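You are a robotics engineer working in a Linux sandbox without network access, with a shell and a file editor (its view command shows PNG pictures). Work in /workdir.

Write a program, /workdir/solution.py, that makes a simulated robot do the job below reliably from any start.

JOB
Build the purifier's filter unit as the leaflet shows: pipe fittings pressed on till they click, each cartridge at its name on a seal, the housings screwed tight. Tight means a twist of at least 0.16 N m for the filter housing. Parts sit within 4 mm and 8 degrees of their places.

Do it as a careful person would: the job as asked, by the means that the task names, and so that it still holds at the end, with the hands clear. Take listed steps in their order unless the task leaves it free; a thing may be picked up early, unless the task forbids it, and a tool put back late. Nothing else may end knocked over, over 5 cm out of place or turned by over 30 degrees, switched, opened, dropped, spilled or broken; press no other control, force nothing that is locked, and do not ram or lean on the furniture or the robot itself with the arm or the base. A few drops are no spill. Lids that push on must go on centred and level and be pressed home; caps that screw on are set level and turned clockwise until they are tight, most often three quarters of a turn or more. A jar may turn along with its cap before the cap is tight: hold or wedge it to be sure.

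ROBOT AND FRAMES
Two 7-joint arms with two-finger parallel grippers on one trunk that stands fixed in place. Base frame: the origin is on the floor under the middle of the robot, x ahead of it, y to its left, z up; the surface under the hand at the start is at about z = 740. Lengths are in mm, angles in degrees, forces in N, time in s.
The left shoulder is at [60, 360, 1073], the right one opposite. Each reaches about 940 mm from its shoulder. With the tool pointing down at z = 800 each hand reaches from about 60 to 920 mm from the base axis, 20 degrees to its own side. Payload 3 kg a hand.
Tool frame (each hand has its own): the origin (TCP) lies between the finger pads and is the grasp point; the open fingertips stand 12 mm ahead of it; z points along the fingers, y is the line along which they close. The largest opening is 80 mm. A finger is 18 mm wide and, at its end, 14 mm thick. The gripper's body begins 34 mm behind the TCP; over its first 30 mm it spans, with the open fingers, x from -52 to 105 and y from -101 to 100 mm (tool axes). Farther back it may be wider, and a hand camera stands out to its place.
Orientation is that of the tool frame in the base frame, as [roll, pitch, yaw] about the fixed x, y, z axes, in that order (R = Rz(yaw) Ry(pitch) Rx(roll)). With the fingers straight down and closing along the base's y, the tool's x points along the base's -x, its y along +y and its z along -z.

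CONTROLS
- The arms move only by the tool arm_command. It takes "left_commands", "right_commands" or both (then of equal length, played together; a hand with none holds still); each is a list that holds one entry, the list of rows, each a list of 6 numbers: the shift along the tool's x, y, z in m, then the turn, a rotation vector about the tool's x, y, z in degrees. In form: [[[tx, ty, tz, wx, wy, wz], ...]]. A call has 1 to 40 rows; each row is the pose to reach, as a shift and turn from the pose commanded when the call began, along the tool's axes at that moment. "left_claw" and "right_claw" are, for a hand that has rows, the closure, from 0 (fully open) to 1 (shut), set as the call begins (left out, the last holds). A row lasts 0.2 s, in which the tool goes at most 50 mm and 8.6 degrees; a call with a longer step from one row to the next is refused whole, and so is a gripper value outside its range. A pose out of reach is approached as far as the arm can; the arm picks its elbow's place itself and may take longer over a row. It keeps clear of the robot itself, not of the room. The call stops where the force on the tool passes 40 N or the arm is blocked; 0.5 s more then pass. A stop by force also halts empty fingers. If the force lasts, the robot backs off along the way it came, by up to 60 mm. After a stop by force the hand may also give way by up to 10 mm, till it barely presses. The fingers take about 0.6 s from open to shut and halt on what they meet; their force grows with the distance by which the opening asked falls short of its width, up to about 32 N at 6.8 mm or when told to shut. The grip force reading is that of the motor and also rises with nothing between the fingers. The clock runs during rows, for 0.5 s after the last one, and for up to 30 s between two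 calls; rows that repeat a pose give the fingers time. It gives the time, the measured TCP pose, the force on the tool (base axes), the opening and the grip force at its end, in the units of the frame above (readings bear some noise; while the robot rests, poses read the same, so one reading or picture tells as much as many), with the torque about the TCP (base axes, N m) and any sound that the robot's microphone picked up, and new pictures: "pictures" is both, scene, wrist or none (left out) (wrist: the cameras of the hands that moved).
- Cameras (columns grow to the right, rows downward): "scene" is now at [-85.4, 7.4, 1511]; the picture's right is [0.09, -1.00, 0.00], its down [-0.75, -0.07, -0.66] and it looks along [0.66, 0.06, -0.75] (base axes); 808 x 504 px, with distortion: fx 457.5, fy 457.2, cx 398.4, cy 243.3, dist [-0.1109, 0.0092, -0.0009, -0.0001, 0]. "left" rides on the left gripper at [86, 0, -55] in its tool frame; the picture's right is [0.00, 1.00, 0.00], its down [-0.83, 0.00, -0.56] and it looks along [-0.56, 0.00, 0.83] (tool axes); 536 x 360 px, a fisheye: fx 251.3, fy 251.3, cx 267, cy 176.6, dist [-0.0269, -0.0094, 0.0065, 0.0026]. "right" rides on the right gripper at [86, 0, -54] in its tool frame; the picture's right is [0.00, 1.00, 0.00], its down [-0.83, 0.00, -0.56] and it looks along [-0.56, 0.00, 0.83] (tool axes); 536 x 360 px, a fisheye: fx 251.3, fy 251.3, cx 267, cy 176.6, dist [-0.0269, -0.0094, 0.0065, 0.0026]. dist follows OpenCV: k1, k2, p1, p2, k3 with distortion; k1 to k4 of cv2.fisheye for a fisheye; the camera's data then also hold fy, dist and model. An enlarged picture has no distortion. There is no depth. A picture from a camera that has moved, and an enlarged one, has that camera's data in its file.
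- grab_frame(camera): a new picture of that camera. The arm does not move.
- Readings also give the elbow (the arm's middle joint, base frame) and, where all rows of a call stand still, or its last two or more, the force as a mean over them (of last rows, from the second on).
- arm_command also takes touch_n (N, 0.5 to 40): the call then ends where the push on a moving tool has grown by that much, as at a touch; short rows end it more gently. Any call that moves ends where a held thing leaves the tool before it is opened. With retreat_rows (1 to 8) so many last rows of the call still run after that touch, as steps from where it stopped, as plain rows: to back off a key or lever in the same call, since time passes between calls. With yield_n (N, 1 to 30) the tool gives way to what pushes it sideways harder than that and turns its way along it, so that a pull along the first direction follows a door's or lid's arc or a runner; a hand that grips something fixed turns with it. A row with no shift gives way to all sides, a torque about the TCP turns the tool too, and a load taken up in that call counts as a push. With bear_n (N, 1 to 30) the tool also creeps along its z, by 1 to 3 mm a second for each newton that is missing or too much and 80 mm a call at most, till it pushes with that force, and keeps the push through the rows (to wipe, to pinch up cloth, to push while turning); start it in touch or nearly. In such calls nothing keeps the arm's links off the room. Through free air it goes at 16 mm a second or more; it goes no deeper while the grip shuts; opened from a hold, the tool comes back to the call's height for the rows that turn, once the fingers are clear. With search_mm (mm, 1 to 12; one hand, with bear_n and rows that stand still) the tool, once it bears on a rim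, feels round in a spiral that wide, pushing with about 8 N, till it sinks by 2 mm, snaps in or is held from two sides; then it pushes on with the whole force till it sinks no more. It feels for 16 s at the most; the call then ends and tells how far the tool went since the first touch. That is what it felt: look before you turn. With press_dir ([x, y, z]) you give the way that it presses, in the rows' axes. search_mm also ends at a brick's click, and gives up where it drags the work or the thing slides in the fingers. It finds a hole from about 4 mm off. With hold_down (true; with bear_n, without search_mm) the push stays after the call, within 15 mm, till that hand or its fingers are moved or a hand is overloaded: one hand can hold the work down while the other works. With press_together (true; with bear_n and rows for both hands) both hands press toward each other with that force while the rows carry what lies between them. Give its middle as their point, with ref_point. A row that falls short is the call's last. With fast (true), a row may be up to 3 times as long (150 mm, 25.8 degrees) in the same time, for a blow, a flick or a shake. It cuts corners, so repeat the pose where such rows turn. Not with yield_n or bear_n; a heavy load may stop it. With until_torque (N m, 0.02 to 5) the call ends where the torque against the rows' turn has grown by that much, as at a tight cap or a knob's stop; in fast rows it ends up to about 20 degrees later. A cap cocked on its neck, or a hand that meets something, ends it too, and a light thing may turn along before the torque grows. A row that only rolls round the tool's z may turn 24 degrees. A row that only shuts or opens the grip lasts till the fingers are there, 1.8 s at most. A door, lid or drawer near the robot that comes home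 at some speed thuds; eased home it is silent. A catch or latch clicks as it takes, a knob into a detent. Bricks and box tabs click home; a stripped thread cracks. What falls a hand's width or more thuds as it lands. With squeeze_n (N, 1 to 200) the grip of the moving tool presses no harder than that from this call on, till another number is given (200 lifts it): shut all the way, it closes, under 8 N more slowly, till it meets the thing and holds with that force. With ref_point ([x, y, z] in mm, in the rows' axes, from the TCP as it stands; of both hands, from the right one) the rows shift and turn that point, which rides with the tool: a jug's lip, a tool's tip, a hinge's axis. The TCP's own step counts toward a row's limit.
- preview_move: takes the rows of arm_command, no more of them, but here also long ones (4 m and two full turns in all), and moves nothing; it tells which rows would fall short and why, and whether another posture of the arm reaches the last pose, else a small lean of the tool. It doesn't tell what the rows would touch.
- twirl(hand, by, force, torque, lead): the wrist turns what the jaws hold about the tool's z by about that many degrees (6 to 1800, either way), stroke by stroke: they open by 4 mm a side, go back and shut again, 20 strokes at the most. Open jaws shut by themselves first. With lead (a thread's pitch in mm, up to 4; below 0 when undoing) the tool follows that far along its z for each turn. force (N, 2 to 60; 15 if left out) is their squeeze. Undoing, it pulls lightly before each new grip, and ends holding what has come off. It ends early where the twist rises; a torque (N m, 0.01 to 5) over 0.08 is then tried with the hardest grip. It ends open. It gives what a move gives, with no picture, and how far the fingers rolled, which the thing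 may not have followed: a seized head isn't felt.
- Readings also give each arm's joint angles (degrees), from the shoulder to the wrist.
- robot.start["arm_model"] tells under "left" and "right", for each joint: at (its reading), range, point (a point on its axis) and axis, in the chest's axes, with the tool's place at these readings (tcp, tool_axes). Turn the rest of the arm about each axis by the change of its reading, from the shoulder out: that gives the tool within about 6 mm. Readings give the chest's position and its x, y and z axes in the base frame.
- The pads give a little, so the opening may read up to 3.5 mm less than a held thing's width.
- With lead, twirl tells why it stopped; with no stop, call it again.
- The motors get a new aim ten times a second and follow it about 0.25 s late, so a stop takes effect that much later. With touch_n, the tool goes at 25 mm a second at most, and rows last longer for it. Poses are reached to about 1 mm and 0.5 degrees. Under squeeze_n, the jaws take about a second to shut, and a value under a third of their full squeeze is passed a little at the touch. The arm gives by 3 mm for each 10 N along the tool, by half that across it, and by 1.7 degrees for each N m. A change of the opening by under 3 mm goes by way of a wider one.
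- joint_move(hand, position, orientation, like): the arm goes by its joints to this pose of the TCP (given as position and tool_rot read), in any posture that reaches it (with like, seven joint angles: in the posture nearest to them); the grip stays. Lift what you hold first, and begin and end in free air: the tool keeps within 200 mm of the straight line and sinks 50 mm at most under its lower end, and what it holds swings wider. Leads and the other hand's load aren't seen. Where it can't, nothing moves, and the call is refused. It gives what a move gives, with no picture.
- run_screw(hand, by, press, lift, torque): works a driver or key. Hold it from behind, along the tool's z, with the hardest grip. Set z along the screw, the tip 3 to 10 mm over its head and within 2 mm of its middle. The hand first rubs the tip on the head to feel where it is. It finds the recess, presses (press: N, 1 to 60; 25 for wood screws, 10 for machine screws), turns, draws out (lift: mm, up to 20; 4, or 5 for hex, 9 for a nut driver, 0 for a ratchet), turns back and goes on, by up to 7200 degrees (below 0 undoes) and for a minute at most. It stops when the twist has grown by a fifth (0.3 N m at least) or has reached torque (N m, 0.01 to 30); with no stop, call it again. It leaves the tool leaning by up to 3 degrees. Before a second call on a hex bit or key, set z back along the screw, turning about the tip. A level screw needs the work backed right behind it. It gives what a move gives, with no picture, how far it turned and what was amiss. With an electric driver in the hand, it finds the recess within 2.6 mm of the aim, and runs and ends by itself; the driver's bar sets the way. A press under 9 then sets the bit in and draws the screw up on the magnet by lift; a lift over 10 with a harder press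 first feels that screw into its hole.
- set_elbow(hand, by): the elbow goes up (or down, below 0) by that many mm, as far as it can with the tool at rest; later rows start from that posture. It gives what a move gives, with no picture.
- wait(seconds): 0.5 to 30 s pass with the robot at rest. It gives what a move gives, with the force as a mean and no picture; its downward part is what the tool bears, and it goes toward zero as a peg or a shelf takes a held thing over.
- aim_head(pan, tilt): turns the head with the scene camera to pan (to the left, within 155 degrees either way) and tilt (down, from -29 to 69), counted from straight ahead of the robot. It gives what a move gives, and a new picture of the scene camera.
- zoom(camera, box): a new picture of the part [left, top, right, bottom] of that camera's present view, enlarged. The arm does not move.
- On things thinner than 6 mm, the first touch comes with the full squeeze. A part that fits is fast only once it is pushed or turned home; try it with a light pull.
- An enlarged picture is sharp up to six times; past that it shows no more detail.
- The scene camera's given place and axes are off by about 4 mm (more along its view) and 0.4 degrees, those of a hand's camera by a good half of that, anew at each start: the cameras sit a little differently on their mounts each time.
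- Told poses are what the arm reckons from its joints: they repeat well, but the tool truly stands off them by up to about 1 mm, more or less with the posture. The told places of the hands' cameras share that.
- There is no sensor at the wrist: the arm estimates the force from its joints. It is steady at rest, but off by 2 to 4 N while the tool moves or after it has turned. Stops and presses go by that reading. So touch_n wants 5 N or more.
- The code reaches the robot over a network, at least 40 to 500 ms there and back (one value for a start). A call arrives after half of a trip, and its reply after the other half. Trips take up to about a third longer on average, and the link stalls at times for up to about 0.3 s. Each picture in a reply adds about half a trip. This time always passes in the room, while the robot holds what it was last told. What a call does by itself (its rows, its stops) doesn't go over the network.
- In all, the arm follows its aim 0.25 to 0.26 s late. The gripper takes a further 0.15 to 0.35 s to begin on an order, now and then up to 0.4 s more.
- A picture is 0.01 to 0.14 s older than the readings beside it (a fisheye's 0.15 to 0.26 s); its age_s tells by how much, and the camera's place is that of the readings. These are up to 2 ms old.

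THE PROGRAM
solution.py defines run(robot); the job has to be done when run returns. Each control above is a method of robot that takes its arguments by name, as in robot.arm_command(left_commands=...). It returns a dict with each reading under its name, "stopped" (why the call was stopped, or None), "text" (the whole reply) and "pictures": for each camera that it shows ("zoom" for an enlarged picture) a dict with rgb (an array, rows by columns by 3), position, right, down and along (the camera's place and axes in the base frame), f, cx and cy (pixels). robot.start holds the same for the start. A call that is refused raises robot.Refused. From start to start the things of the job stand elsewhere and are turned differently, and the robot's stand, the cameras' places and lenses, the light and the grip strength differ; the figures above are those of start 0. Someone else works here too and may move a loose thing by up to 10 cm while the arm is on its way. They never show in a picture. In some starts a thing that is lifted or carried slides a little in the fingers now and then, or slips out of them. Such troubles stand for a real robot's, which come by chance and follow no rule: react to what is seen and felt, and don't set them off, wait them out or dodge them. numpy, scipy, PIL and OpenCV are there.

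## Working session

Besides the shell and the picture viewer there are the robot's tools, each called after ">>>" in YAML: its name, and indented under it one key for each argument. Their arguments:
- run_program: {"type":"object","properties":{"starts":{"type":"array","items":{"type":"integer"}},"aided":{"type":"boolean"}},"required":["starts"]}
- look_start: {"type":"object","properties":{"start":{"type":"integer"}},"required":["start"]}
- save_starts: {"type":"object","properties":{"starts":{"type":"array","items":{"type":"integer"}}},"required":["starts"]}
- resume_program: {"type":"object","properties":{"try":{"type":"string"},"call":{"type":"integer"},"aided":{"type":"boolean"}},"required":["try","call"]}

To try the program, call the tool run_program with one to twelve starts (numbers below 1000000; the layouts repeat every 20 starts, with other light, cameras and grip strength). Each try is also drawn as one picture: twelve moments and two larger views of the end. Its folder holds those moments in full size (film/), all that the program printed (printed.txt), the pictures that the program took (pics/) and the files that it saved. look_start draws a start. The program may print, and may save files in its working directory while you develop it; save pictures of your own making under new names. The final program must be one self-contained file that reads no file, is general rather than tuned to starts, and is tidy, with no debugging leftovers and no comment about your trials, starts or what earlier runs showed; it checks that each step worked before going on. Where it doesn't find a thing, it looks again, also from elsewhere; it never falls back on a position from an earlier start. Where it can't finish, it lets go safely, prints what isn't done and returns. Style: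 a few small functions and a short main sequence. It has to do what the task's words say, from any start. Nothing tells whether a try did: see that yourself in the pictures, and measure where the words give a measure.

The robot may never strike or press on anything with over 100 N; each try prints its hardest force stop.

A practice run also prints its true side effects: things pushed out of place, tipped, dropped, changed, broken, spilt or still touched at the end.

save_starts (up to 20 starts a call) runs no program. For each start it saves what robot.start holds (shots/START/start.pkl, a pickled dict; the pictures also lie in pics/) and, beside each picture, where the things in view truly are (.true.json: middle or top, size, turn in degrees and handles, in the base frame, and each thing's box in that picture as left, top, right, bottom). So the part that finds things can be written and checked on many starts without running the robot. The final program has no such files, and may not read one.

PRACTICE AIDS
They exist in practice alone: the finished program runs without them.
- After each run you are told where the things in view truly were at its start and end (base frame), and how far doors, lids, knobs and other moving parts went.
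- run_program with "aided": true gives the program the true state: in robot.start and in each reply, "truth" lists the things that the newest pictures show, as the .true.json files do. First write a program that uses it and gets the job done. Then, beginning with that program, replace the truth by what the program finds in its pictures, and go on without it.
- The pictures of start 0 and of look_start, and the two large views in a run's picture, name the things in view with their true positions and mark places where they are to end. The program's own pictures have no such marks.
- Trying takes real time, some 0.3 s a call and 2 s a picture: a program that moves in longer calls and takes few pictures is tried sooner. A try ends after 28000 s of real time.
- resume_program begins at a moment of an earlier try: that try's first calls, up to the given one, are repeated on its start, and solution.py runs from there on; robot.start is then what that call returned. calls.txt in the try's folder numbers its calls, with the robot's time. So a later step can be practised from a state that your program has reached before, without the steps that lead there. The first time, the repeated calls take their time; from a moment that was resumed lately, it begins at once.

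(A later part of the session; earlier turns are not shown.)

```bash
cd /workdir && cat dev/build.sh && wc -l dev/p[1-9]_*.py dev/hook.py && cat dev/hook.py
```

```text
#!/bin/bash
cd /workdir; cat dev/p[1-9]_*.py > solution.py
if [ -n "$1" ]; then sed "s/__LIMIT__/$1/" dev/hook.py >> solution.py; fi
python3 -c "import solution" && wc -l solution.py
  270 dev/p1_geometry.py
  223 dev/p2_vision.py
  171 dev/p3_finding.py
  204 dev/p4_world.py
  168 dev/p5_arm.py
  220 dev/p6_planning.py
  133 dev/p7_work.py
  267 dev/p8_handling.py
  148 dev/p9_steps.py
   74 dev/hook.py
 1878 total


# ---- development hook (not part of the final program)
import pickle, time, traceback
T0=time.time(); REAL=3000; LOG=[]; NOTES=[]
np.set_printoptions(precision=2,suppress=True,linewidth=200)
class Spy:
    def __init__(s,r): s._r=r; s.start=r.start; s.Refused=r.Refused; s.n=0; s.truth=r.start.get('truth',[]); s.t=0; s.bench=None
    def __getattr__(s,name):
        def call(**kw):
            b=s.bench; state=None
            if time.time()-T0>REAL: raise Done
            if name=='zoom' and b:
                w=b.world; state=dict(base=w.base,leaflet=w.leaflet,parts=[(p.kind.name,p.pose,p.seat) for p in w.parts],arms={a.side:(a.pose,a.gap,a.load and (a.load.kind.name,a.load.pose),a.eye,a.camera.gain) for a in b.arms},head=(b.head_error,b.head.gain),where=[f.name for f in traceback.extract_stack()][-6:-2])
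            r=getattr(s._r,name)(**kw); s.n+=1; s.t=r.get('t',s.t)
            if 'truth' in r and r.get('pictures'): s.truth=r['truth']
            LOG.append((s.n,name,kw,{k:v for k,v in r.items() if k!='pictures'},state))
            if name=='arm_command' and (r['stopped'] or 'heard' in r['text']):
                h='left' if 'left_commands' in kw else 'right'
                say('  call',{k:v for k,v in kw.items() if 'commands' not in k and k!='press_dir'},r[h+'_position'],r[h+'_wrist_force'],r[h+'_finger_gap'],(r['stopped'] or '')[:75],re.findall('heard:.*',r['text']))
            return r
        return call
import builtins
def say(*a):
    with open('dev.txt','a') as f: builtins.print('[%d %.0fs]'%(SPY.n,SPY.t),*a,file=f)
def print(*a):
    say(*a)
    if not str(a[0]).startswith(('fitted','  ')): builtins.print(SPY.n,*a)
def true_near(name,pose):
    c=[t for t in SPY.truth if name.split()[0] in t['name']]
    return min(c,key=lambda t:np.hypot(*(pose[:2,3]-t['centre'][:2]))) if c else None
def wrapfn(name,after=None,before=None):
    f=globals()[name]
    def g(*a,**k):
        if before: before(*a,**k)
        r=f(*a,**k)
        if after: after(r,*a,**k)
        return r
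    globals()[name]=g
def b_close(bench,plan): say('PICK',plan.part.kind.name,plan.arm.side,plan.part.pose[:2,3].round(),'->',plan.goal[:3,3].round(),'grip %.0f/%.0f'%(plan.grip.pose[2,3],plan.grip.width),'cost %.0f tilt %.0f yaw %.0f->%.0f'%(plan.cost,np.degrees(np.arcsin(np.clip(-(plan.part.pose@plan.grip.pose)[2,0],-1,1))),bearing((plan.part.pose@plan.grip.pose)[:,1])-90,bearing((plan.goal@plan.grip.pose)[:,1])-90))
def a_close(r,bench,plan):
    t=true_near(plan.part.kind.name,plan.part.pose); say('  gripped gap',plan.arm.gap,t and ('err',(plan.part.pose[:2,3]-t['centre'][:2]).round(1)))
def a_load(r,arm,view):
    P=arm.pose@arm.load.pose; t=true_near(arm.load.kind.name,P); c=apply(P,[0,0,arm.load.kind.shape.top/2]); P[2,2]=max(P[2,2],-1)
    say('  load',arm.load.pose[:3,3],'tilt %.1f sup %.2f'%(np.degrees(np.arccos(min(1,P[2,2]))),r),t and ('err',(c-t['centre']).round(1),'true tilt',t['tilt']))
def a_line(r,bench,arm,*a,**k):
    t=true_near('base',bench.world.base); B=bench.world.base
    say('  lined up',r[:3,3],t and ('base err',(B[:3,3]-[*t['centre'][:2],740]).round(1),round(wrap(bearing(B[:,0])-t['yaw']),1)))
def a_push(r,arm,tool,*a): say('  pushed',(arm.pose-tool)[:3,3],arm.heard)
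wrapfn('close_in',a_close,b_close); wrapfn('measure_load',a_load); wrapfn('line_up',a_line); wrapfn('push_on',a_push)
def a_guess(r,w,guess,views):
    p=guess.part; t=true_near(p.kind.name,shift(*p.middle)); say('  GUESS',p.kind.name,round(guess.score,2),p.middle.round(),'lean %.0f'%leaning(p.kind,p.pose),t and ('err',(p.middle-t['centre']).round(1),t['tilt']))
_sg=World.settle_guess
def sg(w,guess,views):
    s0=guess.score; _sg(w,guess,views); say('  level 1',round(s0,2)); a_guess(None,w,guess,views)
World.settle_guess=sg
_fg=World.forget
def fg(w,part): say('  FORGET',part.kind.name,part.middle.round()); _fg(w,part)
World.forget=fg
_run=run; _init=Bench.__init__
def init(s,robot): _init(s,robot); robot.bench=s
Bench.__init__=init
def run(robot):
    global SPY
    SPY=Spy(robot); t=time.time()
    try: _run(SPY)
    except Done: pass
    finally:
        pickle.dump(LOG,open('log.pkl','wb')); say('end; real',round(time.time()-t),'cpu',round(time.process_time()))
class Done(Exception): pass
LIMIT=__LIMIT__
def b_inst(bench,kind,seat):
    if len(bench.world.parts)-len(bench.world.loose())>=LIMIT: raise Done
wrapfn('install',None,b_inst)
```

```bash
cd /workdir && cat dev/p9_steps.py
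```

```text
# ---------------------------------------------------------------- the steps of the job

def push_on(arm, tool, force, slack):
    """Presses the held part down its pin or post, feeling for the hole if it stays too high."""
    arm.feel(shift(z=-1) @ tool, 6)
    arm.press(force)
    if arm.pose[2, 3] - tool[2, 3] > slack:
        arm.press(force, search_mm=4)
    if arm.pose[2, 3] - tool[2, 3] > slack:
        raise Setback('the part does not go on')


def click_home(arm, tool):
    """Makes sure that a fitting has clicked and stays fast when the fingers open.

    One that has tipped in the fingers rights itself on its pin, and is then pressed again.
    """
    def fast():
        return arm.heard.rfind('snap') > arm.heard.rfind('pop')

    for _ in range(4):
        arm.set_gap(arm.width + 8)
        if fast():
            return
        arm.go(shift(z=1.5) @ tool, step=5)
        arm.squeeze()
        arm.press(20)
    if not fast():
        raise Setback('no click was heard')


def is_seated(world, part, view, screens):
    """Whether the view shows the part all the way down on its seat."""
    shape, screens = part.kind.shape, world.things(part) + screens
    pose, support = fit([(view, shape)], part.pose, [1, 1, 5, 0, 0, 0], 6, screens=screens)
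    print('   seat', part.kind.name, (inverse(part.pose) @ pose)[:3, 3].round(1), round(support, 2))
    return support > 0.4 and pose[2, 3] - part.pose[2, 3] < 5


def install(bench, kind, seat):
    """Brings a part of this kind to its seat and presses it on; returns the part."""
    world, plan = bench.world, plan_fitting(bench, kind, seat)
    arm, goal = plan.arm, inverse(world.base) @ plan.goal
    pick_up(bench, plan)
    entry = (POST_TOP if kind is SEAL or kind in CARTRIDGES else BOSS_TOP) - seat[2, 3]
    tool = line_up(bench, arm, goal, entry + 7, on_base=True)
    arm.heard = ''
    push_on(arm, tool, 20 if kind in FITTINGS else 7, 10 if kind is HOUSING else 3.5)
    if apart(arm.pose, tool) > 3:
        dragged = shift(*(arm.pose - tool)[:2, 3])
        world.move_base(dragged @ world.base)
        tool = dragged @ tool
    if kind in FITTINGS:
        click_home(arm, tool)
    part, view = let_go(bench, arm, goal)
    world.fit_base(view, arm.screens(), world.base, 3, part.middle) or world.find_base(view, arm.screens())
    if kind in [SEAL] + CARTRIDGES and not is_seated(world, part, view, arm.screens()):
        world.parts.remove(part)
        raise Setback(f'the {kind.name} is not on its seat')
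    return part


def turn_till_tight(arm, cap):
    """Turns a cap clockwise, stroke by stroke, until it resists twice running."""
    resisted, width = False, HOUSING.grips[0].width
    for _ in range(12):
        over = shift(*cap[:2, 3], max(arm.pose[2, 3], cap[2, 3]) + 0.5)
        arm.set_gap(width + 10)
        arm.go(over @ pointing_down(arm.yaw), step=10)
        if (arm.twist(arm.pose) < -60 or not resisted) and arm.roll(arm.twist(arm.pose) - 140, 22):
            raise Setback('the hand met something while turning back')
        arm.squeeze()
        if abs(arm.gap - width) > 4:
            raise Setback('the fingers missed the cap')
        start = arm.twist(arm.pose)
        stopped = bool(arm.roll(start + 140, 15, bear_n=6, until_torque=0.3))
        if stopped and resisted and start - arm.twist(arm.pose) < 40:
            return
        resisted = stopped
    raise Setback('the housing does not get tight')


def screw_tight(bench, part):
    """Screws down a housing that has been set on its thread."""
    world, grip = bench.world, HOUSING.grips[0]
    arm = min(upright_arms(bench, part.pose, 722), key=lambda arm: apart(arm.pose, part.pose), default=None)
    if arm is None:
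        pull_base(bench, 45)
        raise Setback('the housing was out of reach')
    over = shift(*apply(part.pose, grip.pose[:3, 3])) @ pointing_down(arm.yaw)
    if apart(arm.pose, over) > 30:
        bench.travel(arm, over, gap=grip.width + FINGER_ROOM)
        check_base(world, arm, arm.look(around(part.pose, 120)), part.pose[:3, 3])
    cap = part.pose @ grip.pose
    arm.go(shift(*cap[:2, 3], arm.pose[2, 3]) @ pointing_down(arm.yaw), step=15)
    arm.feel(raised(arm.pose, cap[2, 3] + THREAD), 8)
    turn_till_tight(arm, cap)
    arm.set_gap(grip.width + FINGER_ROOM)
    arm.go(shift(z=30) @ arm.pose, step=15)
    view = arm.look(np.vstack([around(part.pose, 50), corners(BOWL, part.pose)]))
    world.fit_base(view, arm.screens(), world.base, 3, part.middle)
    if not is_seated(world, part, view, arm.screens()):
        raise Setback('the housing is not all the way down')


def persist(bench, step, *arguments):
    """Does a step, and again after each setback, several times at most."""
    world = bench.world
    for world.setbacks in range(10):
        try:
            recover(bench)
            if world.leaflet is None:
                bench.first_survey()
            if world.setbacks:
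                bench.find_all()
            restore_order(bench)
            return step(bench, *arguments)
        except (Setback, bench.robot.Refused) as setback:
            print('setback:', setback)
    raise Setback('too many setbacks')


def withdraw(bench):
    """Sets down what is still held, and takes the hands clear."""
    for _ in range(4):
        try:
            recover(bench)
            return bench.park(bench.arms)
        except (Setback, bench.robot.Refused) as setback:
            print('setback:', setback)


def run(robot):
    bench = Bench(robot)
    to_do = [(kind, seat) for kind in KINDS for seat in kind.seats]
    try:
        persist(bench, fetch_base)
        while to_do:
            part = persist(bench, install, *to_do[0])
            if part.kind is HOUSING:
                persist(bench, screw_tight, part)
            print('fitted:', to_do.pop(0)[0].name)
    except Setback as setback:
        print(f'stopped ({setback}); not fitted:', ', '.join(kind.name for kind, _ in to_do))
    finally:
        withdraw(bench)
```

```bash
cd /workdir && cat dev/p8_handling.py
```

```text
# ---------------------------------------------------------------- handling parts

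def close_in(bench, plan):
    """Comes down around the part, looking twice on the way, and grips it."""
    world, arm, part, kind = bench.world, plan.arm, plan.part, plan.part.kind
    bench.travel(arm, part.pose @ plan.grip.pose, gap=plan.grip.width + FINGER_ROOM)
    for radius, above in ((130, 25), (40, 0)):
        view = arm.look(np.vstack([around(part.pose, radius), corners(kind.shape, part.pose)]))
        if kind is BOSS and not world.find_base(view, arm.screens()):
            raise Setback('the base is gone')
        if kind is not BOSS and world.relocate(part, view, arm.screens()) < 0.3:
            world.forget(part)
            raise Setback(f'the {kind.name} is not where it was')
        world.review(view, arm.screens(), but=part)
        stance = rate(world, arm, part, part.pose, plan.grip, margin=-3 if part.astray else 1)
        if stance.cost == np.inf or stance.blockers:
            raise Setback('things stand otherwise than planned')
        arm.go(raised(stance.tool, arm.pose[2, 3]), step=15)
        if arm.feel(shift(z=above) @ stance.tool, 8) and arm.pose[2, 3] > stance.tool[2, 3] + 4:
            world.forget(part)
            raise Setback('the hand met something')
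    arm.squeeze()
    if not -(plan.grip.width / 2 if part.astray else 4) < arm.gap - plan.grip.width < 5:
        world.forget(part)
        raise Setback('the fingers missed the part')


def pick_up(bench, plan):
    close_in(bench, plan)
    arm = plan.arm
    bench.world.parts.remove(plan.part)
    bench.world.carried = plan.part.kind
    arm.load, arm.width = Part(plan.part.kind, inverse(plan.grip.pose)), arm.gap
    arm.go(shift(z=20) @ arm.pose, step=10)


def measure_load(arm, view):
    """Finds how the part sits between the fingers, also if it has slid or swung there."""
    if not arm.holds():
        raise Setback('the part has slipped out')
    kind, view = arm.load.kind, view.placed(arm.eye)
    screens = [(finger_shape(round(arm.gap)), np.eye(4)), (PALM, np.eye(4))]

    def settle(pose):
        spread = [2, 1, 2, 0.5, 1.5, 3 if kind.period else 0]
        return fit([(view, kind.shape)], pose, spread, 3, np.zeros(3), screens)

    fits = [settle(arm.load.pose)]
    if fits[0][1] < 0.8:
        offsets, tries = block(np.arange(-12, 13, 1.5), [0], np.arange(-6, 19, 1.5)), []
        for swing in range(-24, 25, 4):
            pose = turn(y=swing) @ arm.load.pose
            score = likeness(coarse(view, np.zeros(3), 1.2), kind.shape, kind.colour, pose, offsets, screens)
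            tries.append((score.max(), shift(*offsets[score.argmax()]) @ pose))
        found = [settle(pose) for _, pose in sorted(tries, key=lambda entry: -entry[0])[:3]]
        fits += [(pose, support - 0.1) for pose, support in found]
    arm.load.pose, support = max(fits, key=lambda entry: entry[1])
    return support


def check_base(world, arm, view, pivot):
    """Makes sure that the base is about where it was, and learns its place more exactly."""
    before = world.base
    if not (world.fit_base(view, arm.screens(), before, 3, pivot) or world.find_base(view, arm.screens())):
        arm.go(raised(arm.pose, TABLE + 280))
        world.find_base(arm.look(around(before, 250)), arm.screens())
    elif apart(world.base, before) < 12:
        return
    raise Setback('the base is not where it was')


def line_up(bench, arm, goal, above, on_base):
    """Brings the held part to so far over its goal, which may be given in the base's frame.

    Returns the tool pose at which the part would be at the goal.
    """
    world, shape = bench.world, arm.load.kind.shape

    def place():
        return world.base @ goal if on_base else goal

    bench.travel(arm, shift(z=above + 10) @ place() @ arm.grip.pose)
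    for radius in (120, 55):
        view = arm.look(np.vstack([around(place(), radius), corners(shape, arm.pose @ arm.load.pose)]))
        measure_load(arm, view)
        if on_base:
            check_base(world, arm, view, place()[:3, 3])
        world.review(view, arm.screens())
        stance = rate(world, arm, arm.load, place(), arm.grip, margin=1 if on_base else -2)
        if stance.cost == np.inf or stance.blockers:
            raise Setback('the way down is blocked')
        arm.go(raised(stance.tool, arm.pose[2, 3]), step=15)
        if radius > 100 and arm.feel(shift(z=above) @ stance.tool, 8):
            raise Setback('the part met something')
    return stance.tool


def let_go(bench, arm, seat=None):
    """Opens the fingers and lifts them off; returns the part as it now stands, and a view of it."""
    world, kind = bench.world, arm.load.kind
    part = Part(kind, settled(kind, arm.pose @ arm.load.pose, 25) if seat is None else world.base @ seat, seat)
    arm.set_gap(arm.width + FINGER_ROOM)
    arm.load = world.carried = None
    world.parts.append(part)
    arm.go(shift(z=30) @ arm.pose, step=15)
    return part, arm.look(np.vstack([around(part.pose, 50), corners(kind.shape, part.pose)]))


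def put_down(bench, arm, spot):
    tool = line_up(bench, arm, spot, 12, on_base=False)
    arm.feel(shift(z=-2) @ tool, 5)
    bench.world.review(let_go(bench, arm)[1], arm.screens())


def drag_base(bench, plan, slide):
    """Grips the base by a boss and slides it over the table."""
    world, arm = bench.world, plan.arm
    world.parts.append(plan.part)
    try:
        close_in(bench, plan)
    finally:
        world.parts = [part for part in world.parts if part is not plan.part]
    arm.feel(slide @ arm.pose, 25)
    world.move_base(standing(arm.pose @ inverse(plan.part.seat @ plan.grip.pose)))
    arm.set_gap(plan.grip.width + FINGER_ROOM)
    bench.travel(arm, arm.pose)
    if not world.find_base(arm.look(corners(BASE, world.base)), arm.screens()):
        raise Setback('the base is not where it was')


def recover(bench):
    """Frees the hands after a setback: what one still holds is set down on the table."""
    world = bench.world
    for arm in bench.arms:
        if arm.load and arm.holds():
            goals = onto_table(free_spots(world, [arm], arm.load), arm.load.kind)(arm.grip)
            stance = best_goal(world, arm, arm.load, arm.grip, goals)
            if stance.tool is None:
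                raise Setback('there is no room to set the part down')
            put_down(bench, arm, stance.tool @ arm.load.pose)
        arm.load = None
        if arm.pose[2, 3] < hover_height(world, arm.pose) - 5:
            arm.set_gap(min(80, round(arm.gap) + FINGER_ROOM))
            arm.go(raised(arm.pose, hover_height(world, arm.pose)), step=15)
    world.carried = None


# ---------------------------------------------------------------- making room

def best_plan(bench, plans):
    """The cheapest of the plans that the robot says it can follow, or None."""
    for plan in sorted(plans, key=lambda plan: plan.cost)[:6]:
        bench.park(arm for arm in bench.arms if arm is not plan.arm or arm.askew())
        ends = [plan.part.pose @ plan.grip.pose, plan.goal @ plan.grip.pose]
        height = hover_height(bench.world, ends[0], plan.part.kind.shape.top)
        if plan.arm.can_follow([raised(end, z) for end in ends for z in (height, end[2, 3], height)]):
            return plan
    return None


def clear_plan(bench, make_plans, avoid=(), depth=0):
    """A plan with nothing in its way, or None; first sets aside the loose parts that hinder it."""
    for _ in range(6):
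        plan = best_plan(bench, make_plans())
        if plan is None or not plan.blockers:
            return plan
        hands = [(HAND, pose @ plan.grip.pose) for pose in (plan.part.pose, plan.goal)]
        tallest = max(plan.blockers, key=lambda part: part.kind.shape.top)
        if depth > 2 or not set_aside(bench, tallest, list(avoid) + hands, depth + 1):
            break
    raise Setback('the way cannot be cleared')


def set_aside(bench, part, avoid=(), depth=0):
    """Stands a loose part on a free spot that both arms reach; says whether there was a way."""
    world, kind = bench.world, part.kind

    def plans():
        grips = fallen_grips(part) if part.pose[2, 2] < 0.999 else upright_grips(kind, kind.grips, TILTS)
        goals = onto_table(free_spots(world, bench.arms, part, avoid), kind)
        return plan_move(world, bench.arms, part, grips, goals) if part in world.parts else []

    plan = clear_plan(bench, plans, avoid, depth)
    if plan:
        pick_up(bench, plan)
        put_down(bench, plan.arm, plan.goal)
    return plan is not None


def pull_base(bench, distance):
    """Clears the table before the base and slides the base so far toward the robot."""
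    world, slide = bench.world, shift(-distance)
    if world.base[0, 3] - distance < 570:
        raise Setback('there is no room to draw the base nearer')
    way = [(BASE, shift(-along) @ world.base) for along in np.linspace(0, distance, 4)[1:]]
    for part in sorted(world.loose(), key=lambda part: -part.kind.shape.top):
        if room(way, part.kind.shape, part.pose) < 15 and not set_aside(bench, part, way):
            raise Setback(f'the {part.kind.name} is in the way of the base')

    def plans():
        for x, yaw in product(POSTS[1:3], range(0, 180, 45)):
            seat = shift(x, POST_ROW) @ turn(z=yaw)
            boss = Part(BOSS, world.base @ seat, seat)
            grips = upright_grips(BOSS, BOSS.grips, TILTS)
            for plan in plan_move(world, bench.arms, boss, grips, onto(boss.pose, BOSS)):
                sweep = [(HAND, place @ seat @ plan.grip.pose) for _, place in way]
                met = [part for part in world.loose() if room(sweep, part.kind.shape, part.pose) < MARGIN]
                yield replace(plan, cost=plan.cost + BLOCKED * len(met), blockers=plan.blockers + met)

    plan = clear_plan(bench, plans, way)
    if plan is None:
        raise Setback('the base cannot be gripped')
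    drag_base(bench, plan, slide)


def restore_order(bench):
    """Finds every part, and stands up those that have fallen."""
    world = bench.world
    for _ in range(6):
        if world.missing():
            bench.find_all()
        astray = [part for part in world.parts if part.astray]
        if not astray:
            return
        if not any(set_aside(bench, part) for part in astray):
            pull_base(bench, 45)
    raise Setback('a part does not stay upright')


def upright_arms(bench, place, stretch=712):
    """The arms that can stand upright over a housing at this place."""
    tool = raised(place @ pointing_down(), TABLE + DECK + 2 * BOWL.top + 22)
    return [arm for arm in bench.arms if arm.stretch(tool) < stretch]


def fetch_base(bench):
    """Makes sure that an upright hand can stand over each of the base's posts."""
    def within_reach(pull, stretch=702):
        base = shift(-pull) @ bench.world.base
        return all(upright_arms(bench, base @ seat, stretch) for seat in HOUSING.seats)

    if not within_reach(0):
        pull_base(bench, next(filter(within_reach, range(0, 150, 5)), 150) + 12)
    if not within_reach(0, 707):
        raise Setback('the base did not come near enough')


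def plan_fitting(bench, kind, seat):
    """A free way for a part of this kind to its seat, if need be after moving it or the base."""
    world = bench.world

    def plans(parts):
        place = world.base @ seat
        arms = upright_arms(bench, place) if kind is HOUSING else bench.arms
        grips = list(upright_grips(kind, kind.grips[:1], TILTS[:5]))
        return [plan for part in parts for plan in plan_move(world, arms, part, grips, onto(place, kind))]

    for _ in range(4):
        plan = clear_plan(bench, lambda: plans(world.loose(kind)))
        if plan:
            return plan
        seat_is_open = plans([Part(kind, world.base @ seat)])
        if not (seat_is_open and any(set_aside(bench, part) for part in world.loose(kind))):
            pull_base(bench, 45)
    raise Setback('no grasp leads to the seat')
```

```bash
cd /workdir && cat dev/p5_arm.py dev/p7_work.py
```

```text
# ---------------------------------------------------------------- the arms

class Setback(Exception):
    """A step did not work out; the work goes on after a new look."""


def rows_from(start, poses):
    """The poses as command rows, each turn counted on from the one before."""
    rows, last = [], np.zeros(3)
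    for step in (inverse(start) @ pose for pose in poses):
        short = rotvec(step)
        long = short * (1 - 360 / max(np.linalg.norm(short), 1e-6))
        last = min(short, long, key=lambda way: np.linalg.norm(way - last))
        rows.append([*(step[:3, 3] / 1000), *last])
    return np.round(rows, 6).tolist()


class Arm:
    def __init__(self, robot, side):
        self.robot, self.side, self.reply = robot, side, robot.start
        self.outward = 1 if side == 'left' else -1
        self.shoulder = np.array([60, 360 * self.outward, 1073])
        self.home = shift(330, 600 * self.outward, 1050) @ pointing_down()
        self.camera, self.heard = Camera(robot, side), ''
        self.load, self.width = None, 0.0
        self.eye = inverse(self.pose) @ camera_pose(self.camera.lens)

    @property
    def pose(self):
        pose = shift(*self.reply[self.side + '_position'])
        angles = self.reply[self.side + '_tool_rot']
        pose[:3, :3] = Rotation.from_euler('xyz', angles, degrees=True).as_matrix()
        return pose

    @property
    def yaw(self):
        return bearing(self.pose[:, 1]) - 90

    @property
    def gap(self):
        return self.reply[self.side + '_finger_gap']

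    @property
    def grip(self):
        return Grip(inverse(self.load.pose), self.width)

    def holds(self):
        return self.gap > 4

    def screens(self):
        hand = [(finger_shape(round(self.gap)), self.pose), (PALM, self.pose)]
        return hand + ([(self.load.kind.shape, self.pose @ self.load.pose)] if self.load else [])

    def wrist(self, pose):
        """Where the wrist stands for this tool pose."""
        axis = pose[:3, 2]
        point = pose[:3, 3] - 207 * axis
        out = np.cross(axis, np.cross(point - self.shoulder, axis))
        return point - 88 * out / np.linalg.norm(out)

    def stretch(self, pose):
        return np.linalg.norm(self.wrist(pose) - self.shoulder)

    def middle_yaw(self, pose):
        """The yaw that leaves the last joint in the middle of its range at this place."""
        return bearing(pose[:3, 3] - self.shoulder) - 45 * self.outward

    def twist(self, pose):
        return wrap(bearing(pose[:3, 1]) - 90 - self.middle_yaw(pose))

    def reaches(self, pose, spare=0):
        return 280 < self.stretch(pose) < 726 - spare and abs(self.twist(pose)) < 152 - spare

    def path(self, start, end, step, angle=7.5):
        """Evenly spaced poses up to the end, turning the way round that the wrist allows."""
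        first, last = (self.middle_yaw(pose) + self.twist(pose) for pose in (start, end))
        lean = rotvec(inverse(turn(z=-first) @ start) @ turn(z=-last) @ end)
        way = end[:3, 3] - start[:3, 3]
        count = max(np.linalg.norm(way) / step, (abs(last - first) + np.linalg.norm(lean)) / angle)
        poses = []
        for share in np.linspace(0, 1, int(count) + 2)[1:]:
            poses.append(turn(z=share * (last - first)) @ start @ turn(*(share * lean)))
            poses[-1][:3, 3] = start[:3, 3] + share * way
        return poses

    def can_follow(self, waypoints):
        """Asks the robot whether the arm could go through these poses."""
        poses = [pose for start, end in zip([self.pose] + waypoints, waypoints)
                 for pose in self.path(start, end, 500, 60)]
        reply = self.robot.preview_move(**{self.side + '_commands': [rows_from(self.pose, poses)]})
        return 'every row is in reach' in reply['text']

    def follow(self, poses, gap=None, **options):
        """Goes through the poses; returns why the arm stopped early, or None."""
        if gap is not None:
            options[self.side + '_claw'] = float(np.clip(1 - gap / 80, 0, 1))
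        for first in range(0, len(poses), 24):
            rows = rows_from(self.pose, poses[first:first + 24])
            self.reply = self.robot.arm_command(**{self.side + '_commands': [rows]}, **options)
            self.heard += ' '.join(re.findall('heard:.*', self.reply['text']))
            if self.reply['stopped']:
                break
        return self.reply['stopped']

    def go(self, *waypoints, step=45, **options):
        """Goes through the waypoints and makes sure that it got there."""
        for _ in range(2):
            poses = [pose for start, end in zip((self.pose,) + waypoints, waypoints)
                     for pose in self.path(start, end, step)]
            if self.follow(poses + poses[-1:], **options):
                raise Setback(self.reply['stopped'])
            waypoints, miss = waypoints[-1:], inverse(self.pose) @ waypoints[-1]
            if np.linalg.norm(miss[:3, 3]) < 2 and np.linalg.norm(rotvec(miss)) < 1.5:
                return
        raise Setback('the arm fell short')

    def feel(self, goal, force=7):
        """Goes slowly toward the goal until it touches something; says whether it did."""
        return bool(self.follow(self.path(self.pose, goal, 5), touch_n=force))

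    def press(self, force, rows=6, **options):
        """Pushes straight down with this force."""
        down = (-self.pose[2, :3]).tolist()
        return self.follow([self.pose] * rows, bear_n=force, press_dir=down, **options)

    def roll(self, angle, step, **options):
        """Turns the hand about its own axis, clockwise as seen from behind it."""
        angles = np.linspace(0, angle, int(abs(angle) / step) + 2)[1:]
        return self.follow([self.pose @ turn(z=share) for share in angles], **options)

    def askew(self):
        """Whether the elbow has wandered aside, which brings the shoulder near its limits."""
        return abs(self.reply[self.side + '_joint angles'][2]) > 40

    def unwind(self):
        """Takes up the posture of the start again; the tool ends where it is."""
        self.reply = self.robot.joint_move(
            hand=self.side, position=self.reply[self.side + '_position'],
            orientation=self.reply[self.side + '_tool_rot'],
            like=self.robot.start[self.side + '_joint angles'])

    def set_gap(self, gap):
        self.follow([self.pose], gap=gap)

    def squeeze(self):
        """Shuts the fingers; a stop by force halts them, so they are told again."""
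        for _ in range(3):
            if not self.follow([self.pose], gap=0):
                return
        raise Setback('the fingers do not shut')

    def look(self, points):
        """An enlarged picture that holds these points."""
        lens, local = self.camera.lens, apply(inverse(self.pose @ self.eye), points)
        off = np.hypot(local[:, :1], local[:, 1:2]) + 1e-6
        pixels = lens['f'] * np.arctan2(off, local[:, 2:]) * local[:, :2] / off
        half = np.clip(np.ptp(pixels, axis=0).max() / 2 + 12, 45, 165)
        middle = (pixels.min(0) + pixels.max(0)) / 2 + (lens['cx'], lens['cy'])
        middle = np.clip(middle, half, np.array(lens['rgb'].shape[1::-1]) - half)
        return self.camera.take(np.r_[middle - half, middle + half]).placed(self.pose @ self.eye)

    def calibrate(self):
        """Finds the camera's true place on the open hand; returns the wide view that it used."""
        view = self.look(apply(self.pose, block([10], [-62, 62], [-20, 90])))
        self.eye = shift(*mount_error(view.placed(self.eye), 80)) @ self.eye
        return view.placed(self.pose @ self.eye)


# ---------------------------------------------------------------- looking around

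def around(pose, radius):
    return apply(shift(*pose[:3, 3]), ring(radius, count=8))


class Bench:
    """The arms and the head camera, and what is known of the table."""

    def __init__(self, robot):
        self.robot, self.world, self.head = robot, World(), Camera(robot, 'scene')
        self.arms = [Arm(robot, side) for side in ('left', 'right')]
        self.head_error = np.eye(4)

    def park(self, arms):
        for arm in arms:
            if np.linalg.norm(arm.pose[:3, 3] - arm.home[:3, 3]) > 10:
                arm.go(*route(self.world, arm, arm.home), gap=None if arm.load else 80)
                if arm.askew() and not arm.load:
                    arm.unwind()

    def travel(self, arm, goal, gap=None):
        self.park(other for other in self.arms if other is not arm)
        arm.go(*route(self.world, arm, goal), gap=gap)

    def overview(self):
        """The head camera's picture of the table around the base, with the arms out of the way."""
        self.park(self.arms)
        lens, middle = self.head.lens, self.world.base[1, 3]
        view = View(lens['rgb'], camera_pose(lens), lens['f'], (lens['cx'], lens['cy']))
        pixels = view.project(np.array([[x, middle + y, z] for y in (-390, 390)
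                                        for x, z in ((300, TABLE), (960, TABLE + 130))]))
        view = self.head.take(np.r_[pixels.min(0), pixels.max(0)])
        return view.placed(self.head_error @ view.pose)

    def first_survey(self):
        """Finds the base and the leaflet, and puts the three cameras in agreement."""
        world = self.world
        self.park(self.arms)
        middle = np.outer([0.27, 0.73], self.head.lens['rgb'].shape[1::-1]).ravel()
        for pan in (0, 25, -25):
            self.robot.aim_head(pan=pan, tilt=46)
            if world.find_base(self.head.take(middle)):
                break
        else:
            raise Setback('the base is not in sight')
        self.head.lens = self.robot.aim_head(pan=bearing(world.base[:, 3]), tilt=50)['pictures']['scene']
        for arm in self.arms:
            self.travel(arm, shift(-150, 60 * arm.outward, 250) @ shift(*world.base[:3, 3]) @ pointing_down())
            world.find_base(arm.calibrate(), arm.screens())
        base, view = world.base, self.overview()
        world.find_base(view)
        self.head_error = shift(*(base - world.base)[:3, 3])
        view = view.placed(self.head_error @ view.pose)
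        world.base, world.leaflet = base, find_leaflet(view, base)
        world.discover(view, [])
        world.map_table(view)

    def viewpoints(self, points):
        """Yields the arms and poses for a look from above, each with which of the points would show."""
        world = self.world
        places = product((-250, -120, 0, 100), range(-300, 301, 100), range(0, 360, 90))
        for (x, y, yaw), arm in product(places, self.arms):
            tool = shift(x, y, 250) @ shift(*world.base[:3, 3]) @ pointing_down(yaw)
            if arm.reaches(tool, 10) and room(limbs(arm, tool, 80), LEAFLET, world.leaflet) > 15:
                view = View(np.empty((400, 400)), tool @ arm.eye, 300, (200, 200))
                screens = world.things() + [(finger_shape(80), tool), (PALM, tool)]
                yield arm, tool, unhidden(view, points, screens)

    def sweep(self):
        """Yields views with their screens: the head's, then the hands' of what the head can't see."""
        world, view = self.world, self.overview()
        if not world.find_base(view):
            raise Setback('the base is not in sight')
        yield view, []
        spots = np.vstack(world.ground(25))
        spots = spots[np.abs(spots - world.base[:3, 3]).max(1) <= 400]
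        spots = spots[np.all([shape.depth(apply(inverse(pose), spots + [0, 0, 8])) < -7
                              for shape, pose in world.things()], 0)]
        spots = spots[:, None] + ring(10, 8, count=4)
        unseen = spots[~unhidden(view, spots.reshape(-1, 3), world.things()).reshape(-1, 4).all(1)]
        for _ in range(10):
            options = [(arm, tool, shown.reshape(-1, 4).all(1))
                       for arm, tool, shown in self.viewpoints(unseen.reshape(-1, 3))]
            arm, tool, shown = max(options, key=lambda option: option[2].sum())
            if shown.any():
                self.travel(arm, tool, gap=80)
                yield arm.look(unseen[shown].reshape(-1, 3)), arm.screens()
            unseen = unseen[~shown] if shown.any() and not shown.all() else spots

    def circle(self, part):
        """Views of the place where a part may lie, from three sides."""
        def merit(arm, tool, shown):
            way = (tool @ arm.eye)[:3, 3] - part.middle
            cosines = [(view.eye - part.middle) @ way / np.linalg.norm(view.eye - part.middle) for view in views]
            spread = np.degrees(np.arccos(min(1, max(cosines, default=0) / np.linalg.norm(way))))
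            return 100 * shown.mean() + min(spread, 45) - np.linalg.norm(way) / 8 - apart(arm.pose, tool) / 60

        shape, views = part.kind.shape, []
        options = list(self.viewpoints(apply(part.pose, shape.core)))
        for _ in range(3):
            arm, tool, _ = max(options, key=lambda option: merit(*option))
            self.travel(arm, tool, gap=80)
            views.append(arm.look(part.middle + ring(shape.radius + 30, count=8)))
        return views

    def follow_up(self, guesses, promising, enough):
        """Looks closely at the most promising guesses, and takes those that are good enough."""
        world = self.world
        for guess in sorted(guesses, key=lambda guess: -guess.score)[:8]:
            if guess.part.kind in world.missing() and guess.part not in world.parts:
                if guess.eye is not None and guess.score > promising:
                    world.settle_guess(guess, self.circle(guess.part))
                others = [(part.kind.shape, part.pose) for part in world.parts]
                if guess.eye is None and guess.score > enough and world.intrusion(guess.part, others) < 9:
                    world.parts.append(guess.part)

    def find_all(self):
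        """Finds the missing parts; after a setback, also those that have fallen."""
        world, guesses = self.world, []
        for view, screens in self.sweep():
            world.review(view, screens)
            if world.setbacks:
                world.add_guesses(guesses, view, screens)
                self.follow_up(guesses, 0.62, 0.62)
            if not world.missing():
                return
        self.follow_up(guesses, 0.3, 0.62)
        self.follow_up(guesses, 1.0, 0.42)
        if world.missing():
            raise Setback('not found: ' + ', '.join(kind.name for kind in world.missing()))
```

```bash
cd /workdir && cat dev/p4_world.py; dev/build.sh 99
```

```text
# ---------------------------------------------------------------- what stands where

@dataclass(eq=False)
class Part:
    """A part with its pose; once it is fitted, also with its seat in the base's frame."""
    kind: Kind
    pose: np.ndarray
    seat: np.ndarray = None

    @property
    def middle(self):
        return apply(self.pose, self.kind.shape.centre)

    @property
    def astray(self):
        """Whether it is neither fitted nor standing on the table."""
        return self.seat is None and not np.allclose(self.pose, standing(self.pose), atol=0.01)


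@dataclass(eq=False)
class Guess:
    """A part as it may lie, with its likeness; the eye is known till it has had a close look."""
    score: float
    part: Part
    eye: np.ndarray = None


def leaning(kind, pose):
    """The angle by which a part in this pose is off upright."""
    up = abs(pose[2, 2]) if kind.reversible else pose[2, 2]
    return np.degrees(np.arccos(np.clip(up, -1, 1)))


def settled(kind, pose, limit):
    """The pose made upright if it leans by less than the limit, and set on the table if near it."""
    if kind.reversible and pose[2, 2] < 0:
        pose = pose @ shift(z=kind.shape.top) @ turn(x=180)
    if leaning(kind, pose) > limit:
        return pose
    return standing(pose) if pose[2, 3] < TABLE + 20 else raised(standing(pose), pose[2, 3])


def overlap(shape, pose, other, place):
    """How deep the first shape reaches into the other; below zero if they stand apart."""
    distance = np.linalg.norm(apply(pose, shape.centre) - apply(place, other.centre))
    if distance > shape.radius + other.radius + 30:
        return -30.0
    points = apply(inverse(place) @ pose, shape.skin)
    near = np.all((points > other.low - 30) & (points < other.high + 30), 1)
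    return other.depth(points[near]).max(initial=-30.0)


class World:
    """The base, the leaflet and the parts as they were last seen, and the table around them."""

    def __init__(self):
        self.base, self.leaflet, self.carried = None, None, None
        self.parts, self.forgotten = [], []
        self.spots = table_grid((650, 0), 700, 10)
        self.side = int(len(self.spots) ** 0.5)
        self.clear = np.ones(len(self.spots), bool)
        self.setbacks, self.dice = 0, np.random.default_rng(0)

    def loose(self, kind=None):
        return [part for part in self.parts if part.seat is None and kind in (None, part.kind)]

    def things(self, *but):
        fixed = [(BASE, self.base), (LEAFLET, self.leaflet)]
        return [thing for thing in fixed if thing[1] is not None] + [
            (part.kind.shape, part.pose) for part in self.parts if part not in but]

    def missing(self):
        known = [part.kind for part in self.parts] + [self.carried]
        return [kind for kind in KINDS if known.count(kind) < len(kind.seats)]

    def forget(self, part):
        self.parts.remove(part)
        self.forgotten.append(part)

    def doubt(self, part):
        """What is taken off a likeness where such a part has been sought in vain before."""
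        near = [old for old in self.forgotten
                if old.kind is part.kind and np.linalg.norm(old.middle - part.middle) < 12]
        return 0.08 * min(len(near), 3)

    def intrusion(self, part, things):
        return max((overlap(part.kind.shape, part.pose, *thing) for thing in things), default=-30.0)

    def move_base(self, pose):
        self.base = pose
        for part in self.parts:
            if part.seat is not None:
                part.pose = pose @ part.seat

    def fit_base(self, view, screens, pose, reach, pivot=None):
        """Takes the base to be near this pose if the view bears that out."""
        screens = screens + [(part.kind.shape, part.pose if part.seat is None else pose @ part.seat)
                             for part in self.parts]
        pose = raised(pose, TABLE)
        if reach > 5:
            pose = best_shift(view, BASE, 'white', pose, reach, screens)
            pose = fit([(view, BASE)], pose, ON_TABLE, 6, screens=screens)[0]
        pose, support = fit([(view, BASE)], pose, [2, 2, 0.7, 0, 0, 1], 2.5, pivot, screens)
        if support > 0.6:
            self.move_base(pose)
        return support > 0.6

    def find_base(self, view, screens=()):
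        if self.base is not None and self.fit_base(view, list(screens), self.base, 20):
            return True
        return any(self.fit_base(view, list(screens), pose, 8) for pose in guess_base(view))

    def map_table(self, view):
        """Marks the stretch of table around the base that bears nothing but the known things."""
        side = self.side
        bare = view.shows('wood', self.spots[:, None])[:, 0] > 0.5
        covered = view.holds(view.project(self.spots)) & ~unhidden(view, self.spots, self.things())
        known = ndimage.binary_dilation(covered.reshape(side, side)) | bare.reshape(side, side)
        patches = ndimage.label(ndimage.binary_opening(known, iterations=2))[0]
        self.clear = patches.ravel() == patches.ravel()[self.cell(self.base[None, :3, 3])]

    def cell(self, points):
        cells = np.clip(np.round((points - self.spots[0])[:, :2] / 10), 0, self.side - 1)
        return cells.astype(int) @ [self.side, 1]

    def skyline(self):
        """For each cell of the table, the height of the tallest thing on it or close by."""
        heights = np.where(self.clear, TABLE, TABLE + BOWL.top)
        for shape, pose in self.things():
            if shape is not LEAFLET:
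                points = apply(pose, shape.skin)
                np.maximum.at(heights, self.cell(points), points[:, 2])
        return ndimage.maximum_filter(heights.reshape(self.side, -1), 5).ravel()

    def ground(self, spacing):
        """Spots where a part can come to rest: those on the table and those on the base's deck."""
        spots = table_grid(self.base[:3, 3], 520, spacing)
        behind, beside, _ = apply(inverse(self.leaflet), spots).T
        spots = spots[(behind < -4) | (abs(beside) > 215)]
        depth = BASE.depth(apply(inverse(self.base), spots + [0, 0, 10]))
        return spots[self.clear[self.cell(spots)] & (depth < -5)], spots[depth > -15] + [0, 0, DECK]

    def discover(self, view, screens):
        """Adds those of the missing parts that this view shows standing on the table."""
        spots = self.ground(2.5)[0]
        spots = spots[view.holds(view.project(spots + [0, 0, 20]), -40)]
        for enough in (0.66, 0.58) if len(spots) else ():
            known = self.things() + screens
            found = [Guess(score, Part(kind, pose)) for kind in self.missing()
                     for score, pose in find_standing(view, kind, spots, known, len(kind.seats) + 3)]
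            for guess in sorted(found, key=lambda guess: -guess.score):
                part, known = guess.part, self.things()
                if (guess.score - self.doubt(part) > enough and part.kind in self.missing()
                        and in_sight(view, part.kind.shape, part.pose, known + screens) > 0.4
                        and self.intrusion(part, known) < 1):
                    self.parts.append(part)

    def relocate(self, part, view, screens):
        """Looks for a loose part near its place and corrects that; returns the likeness."""
        kind, others = part.kind, self.things(part) + screens
        spots = table_grid((0, 0), 15, 2.5) * [1, 1, 0] + part.pose[:3, 3]
        attitudes = [turn(z=yaw) @ turn(*rotvec(part.pose)) for yaw in range(0, kind.period or 1, 15)]
        seeds = [part.pose] + peaks(*scan([view], kind, attitudes, spots, others), spots, 1)
        score, pose = max((refine([view], kind, seed, others) for seed in seeds), key=lambda entry: entry[0])
        part.pose = pose if score > 0.45 else part.pose
        return score

    def review(self, view, screens, but=None):
        """Corrects the loose parts that this view shows well, and drops those that are gone."""
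        for part in self.loose():
            sight = in_sight(view, part.kind.shape, part.pose, self.things(part) + screens)
            ray = view.eye - part.middle
            if part is not but and sight > 0.7 and ray[2] > 0.55 * np.linalg.norm(ray):
                if self.relocate(part, view, screens) < 0.3 and sight > 0.85:
                    self.parts.remove(part)
        if self.missing():
            self.discover(view, screens)

    def add_guesses(self, guesses, view, screens):
        """Adds to the guesses what this view suggests about missing parts that have fallen."""
        others = [(part.kind.shape, part.pose) for part in self.parts]
        for kind in self.missing():
            spots = np.vstack(self.ground(max(2.5, kind.shape.radius / 12)))
            for score, pose in guess_fallen(view, kind, spots, self.things() + screens):
                part = Part(kind, pose)
                guess = Guess(score - self.doubt(part), part, view.eye)
                rivals = [old for old in guesses if old.part.kind is kind
                          and np.linalg.norm(old.part.middle - part.middle) < 0.8 * kind.shape.radius]
                if (all(old.eye is not None and old.score < guess.score for old in rivals)
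                        and self.intrusion(part, others) < 6):
                    guesses[:] = [old for old in guesses if old not in rivals] + [guess]

    def settle_guess(self, guess, views):
        """Finds from close views how far along the line of sight a guessed part lies, and how."""
        kind, middle, step = guess.part.kind, guess.part.middle, guess.part.kind.shape.radius / 8
        ray = (guess.eye - middle) / (guess.eye - middle)[2]
        line = middle + np.outer(np.arange(TABLE + 5, TABLE + 140, step) - middle[2], ray)
        spots = (line[:, None] + block([-step, 0, step], [-step, 0, step], [0])).reshape(-1, 3)
        score, pose = find_fallen(views, kind, spots, guess.part.pose, self.things())
        guess.part, guess.eye = Part(kind, settled(kind, pose, 8)), None
        guess.score = score - self.doubt(guess.part)
        guess.score -= 0.03 * max(0, self.intrusion(guess.part, self.things()) - 6)
1878 solution.py
```

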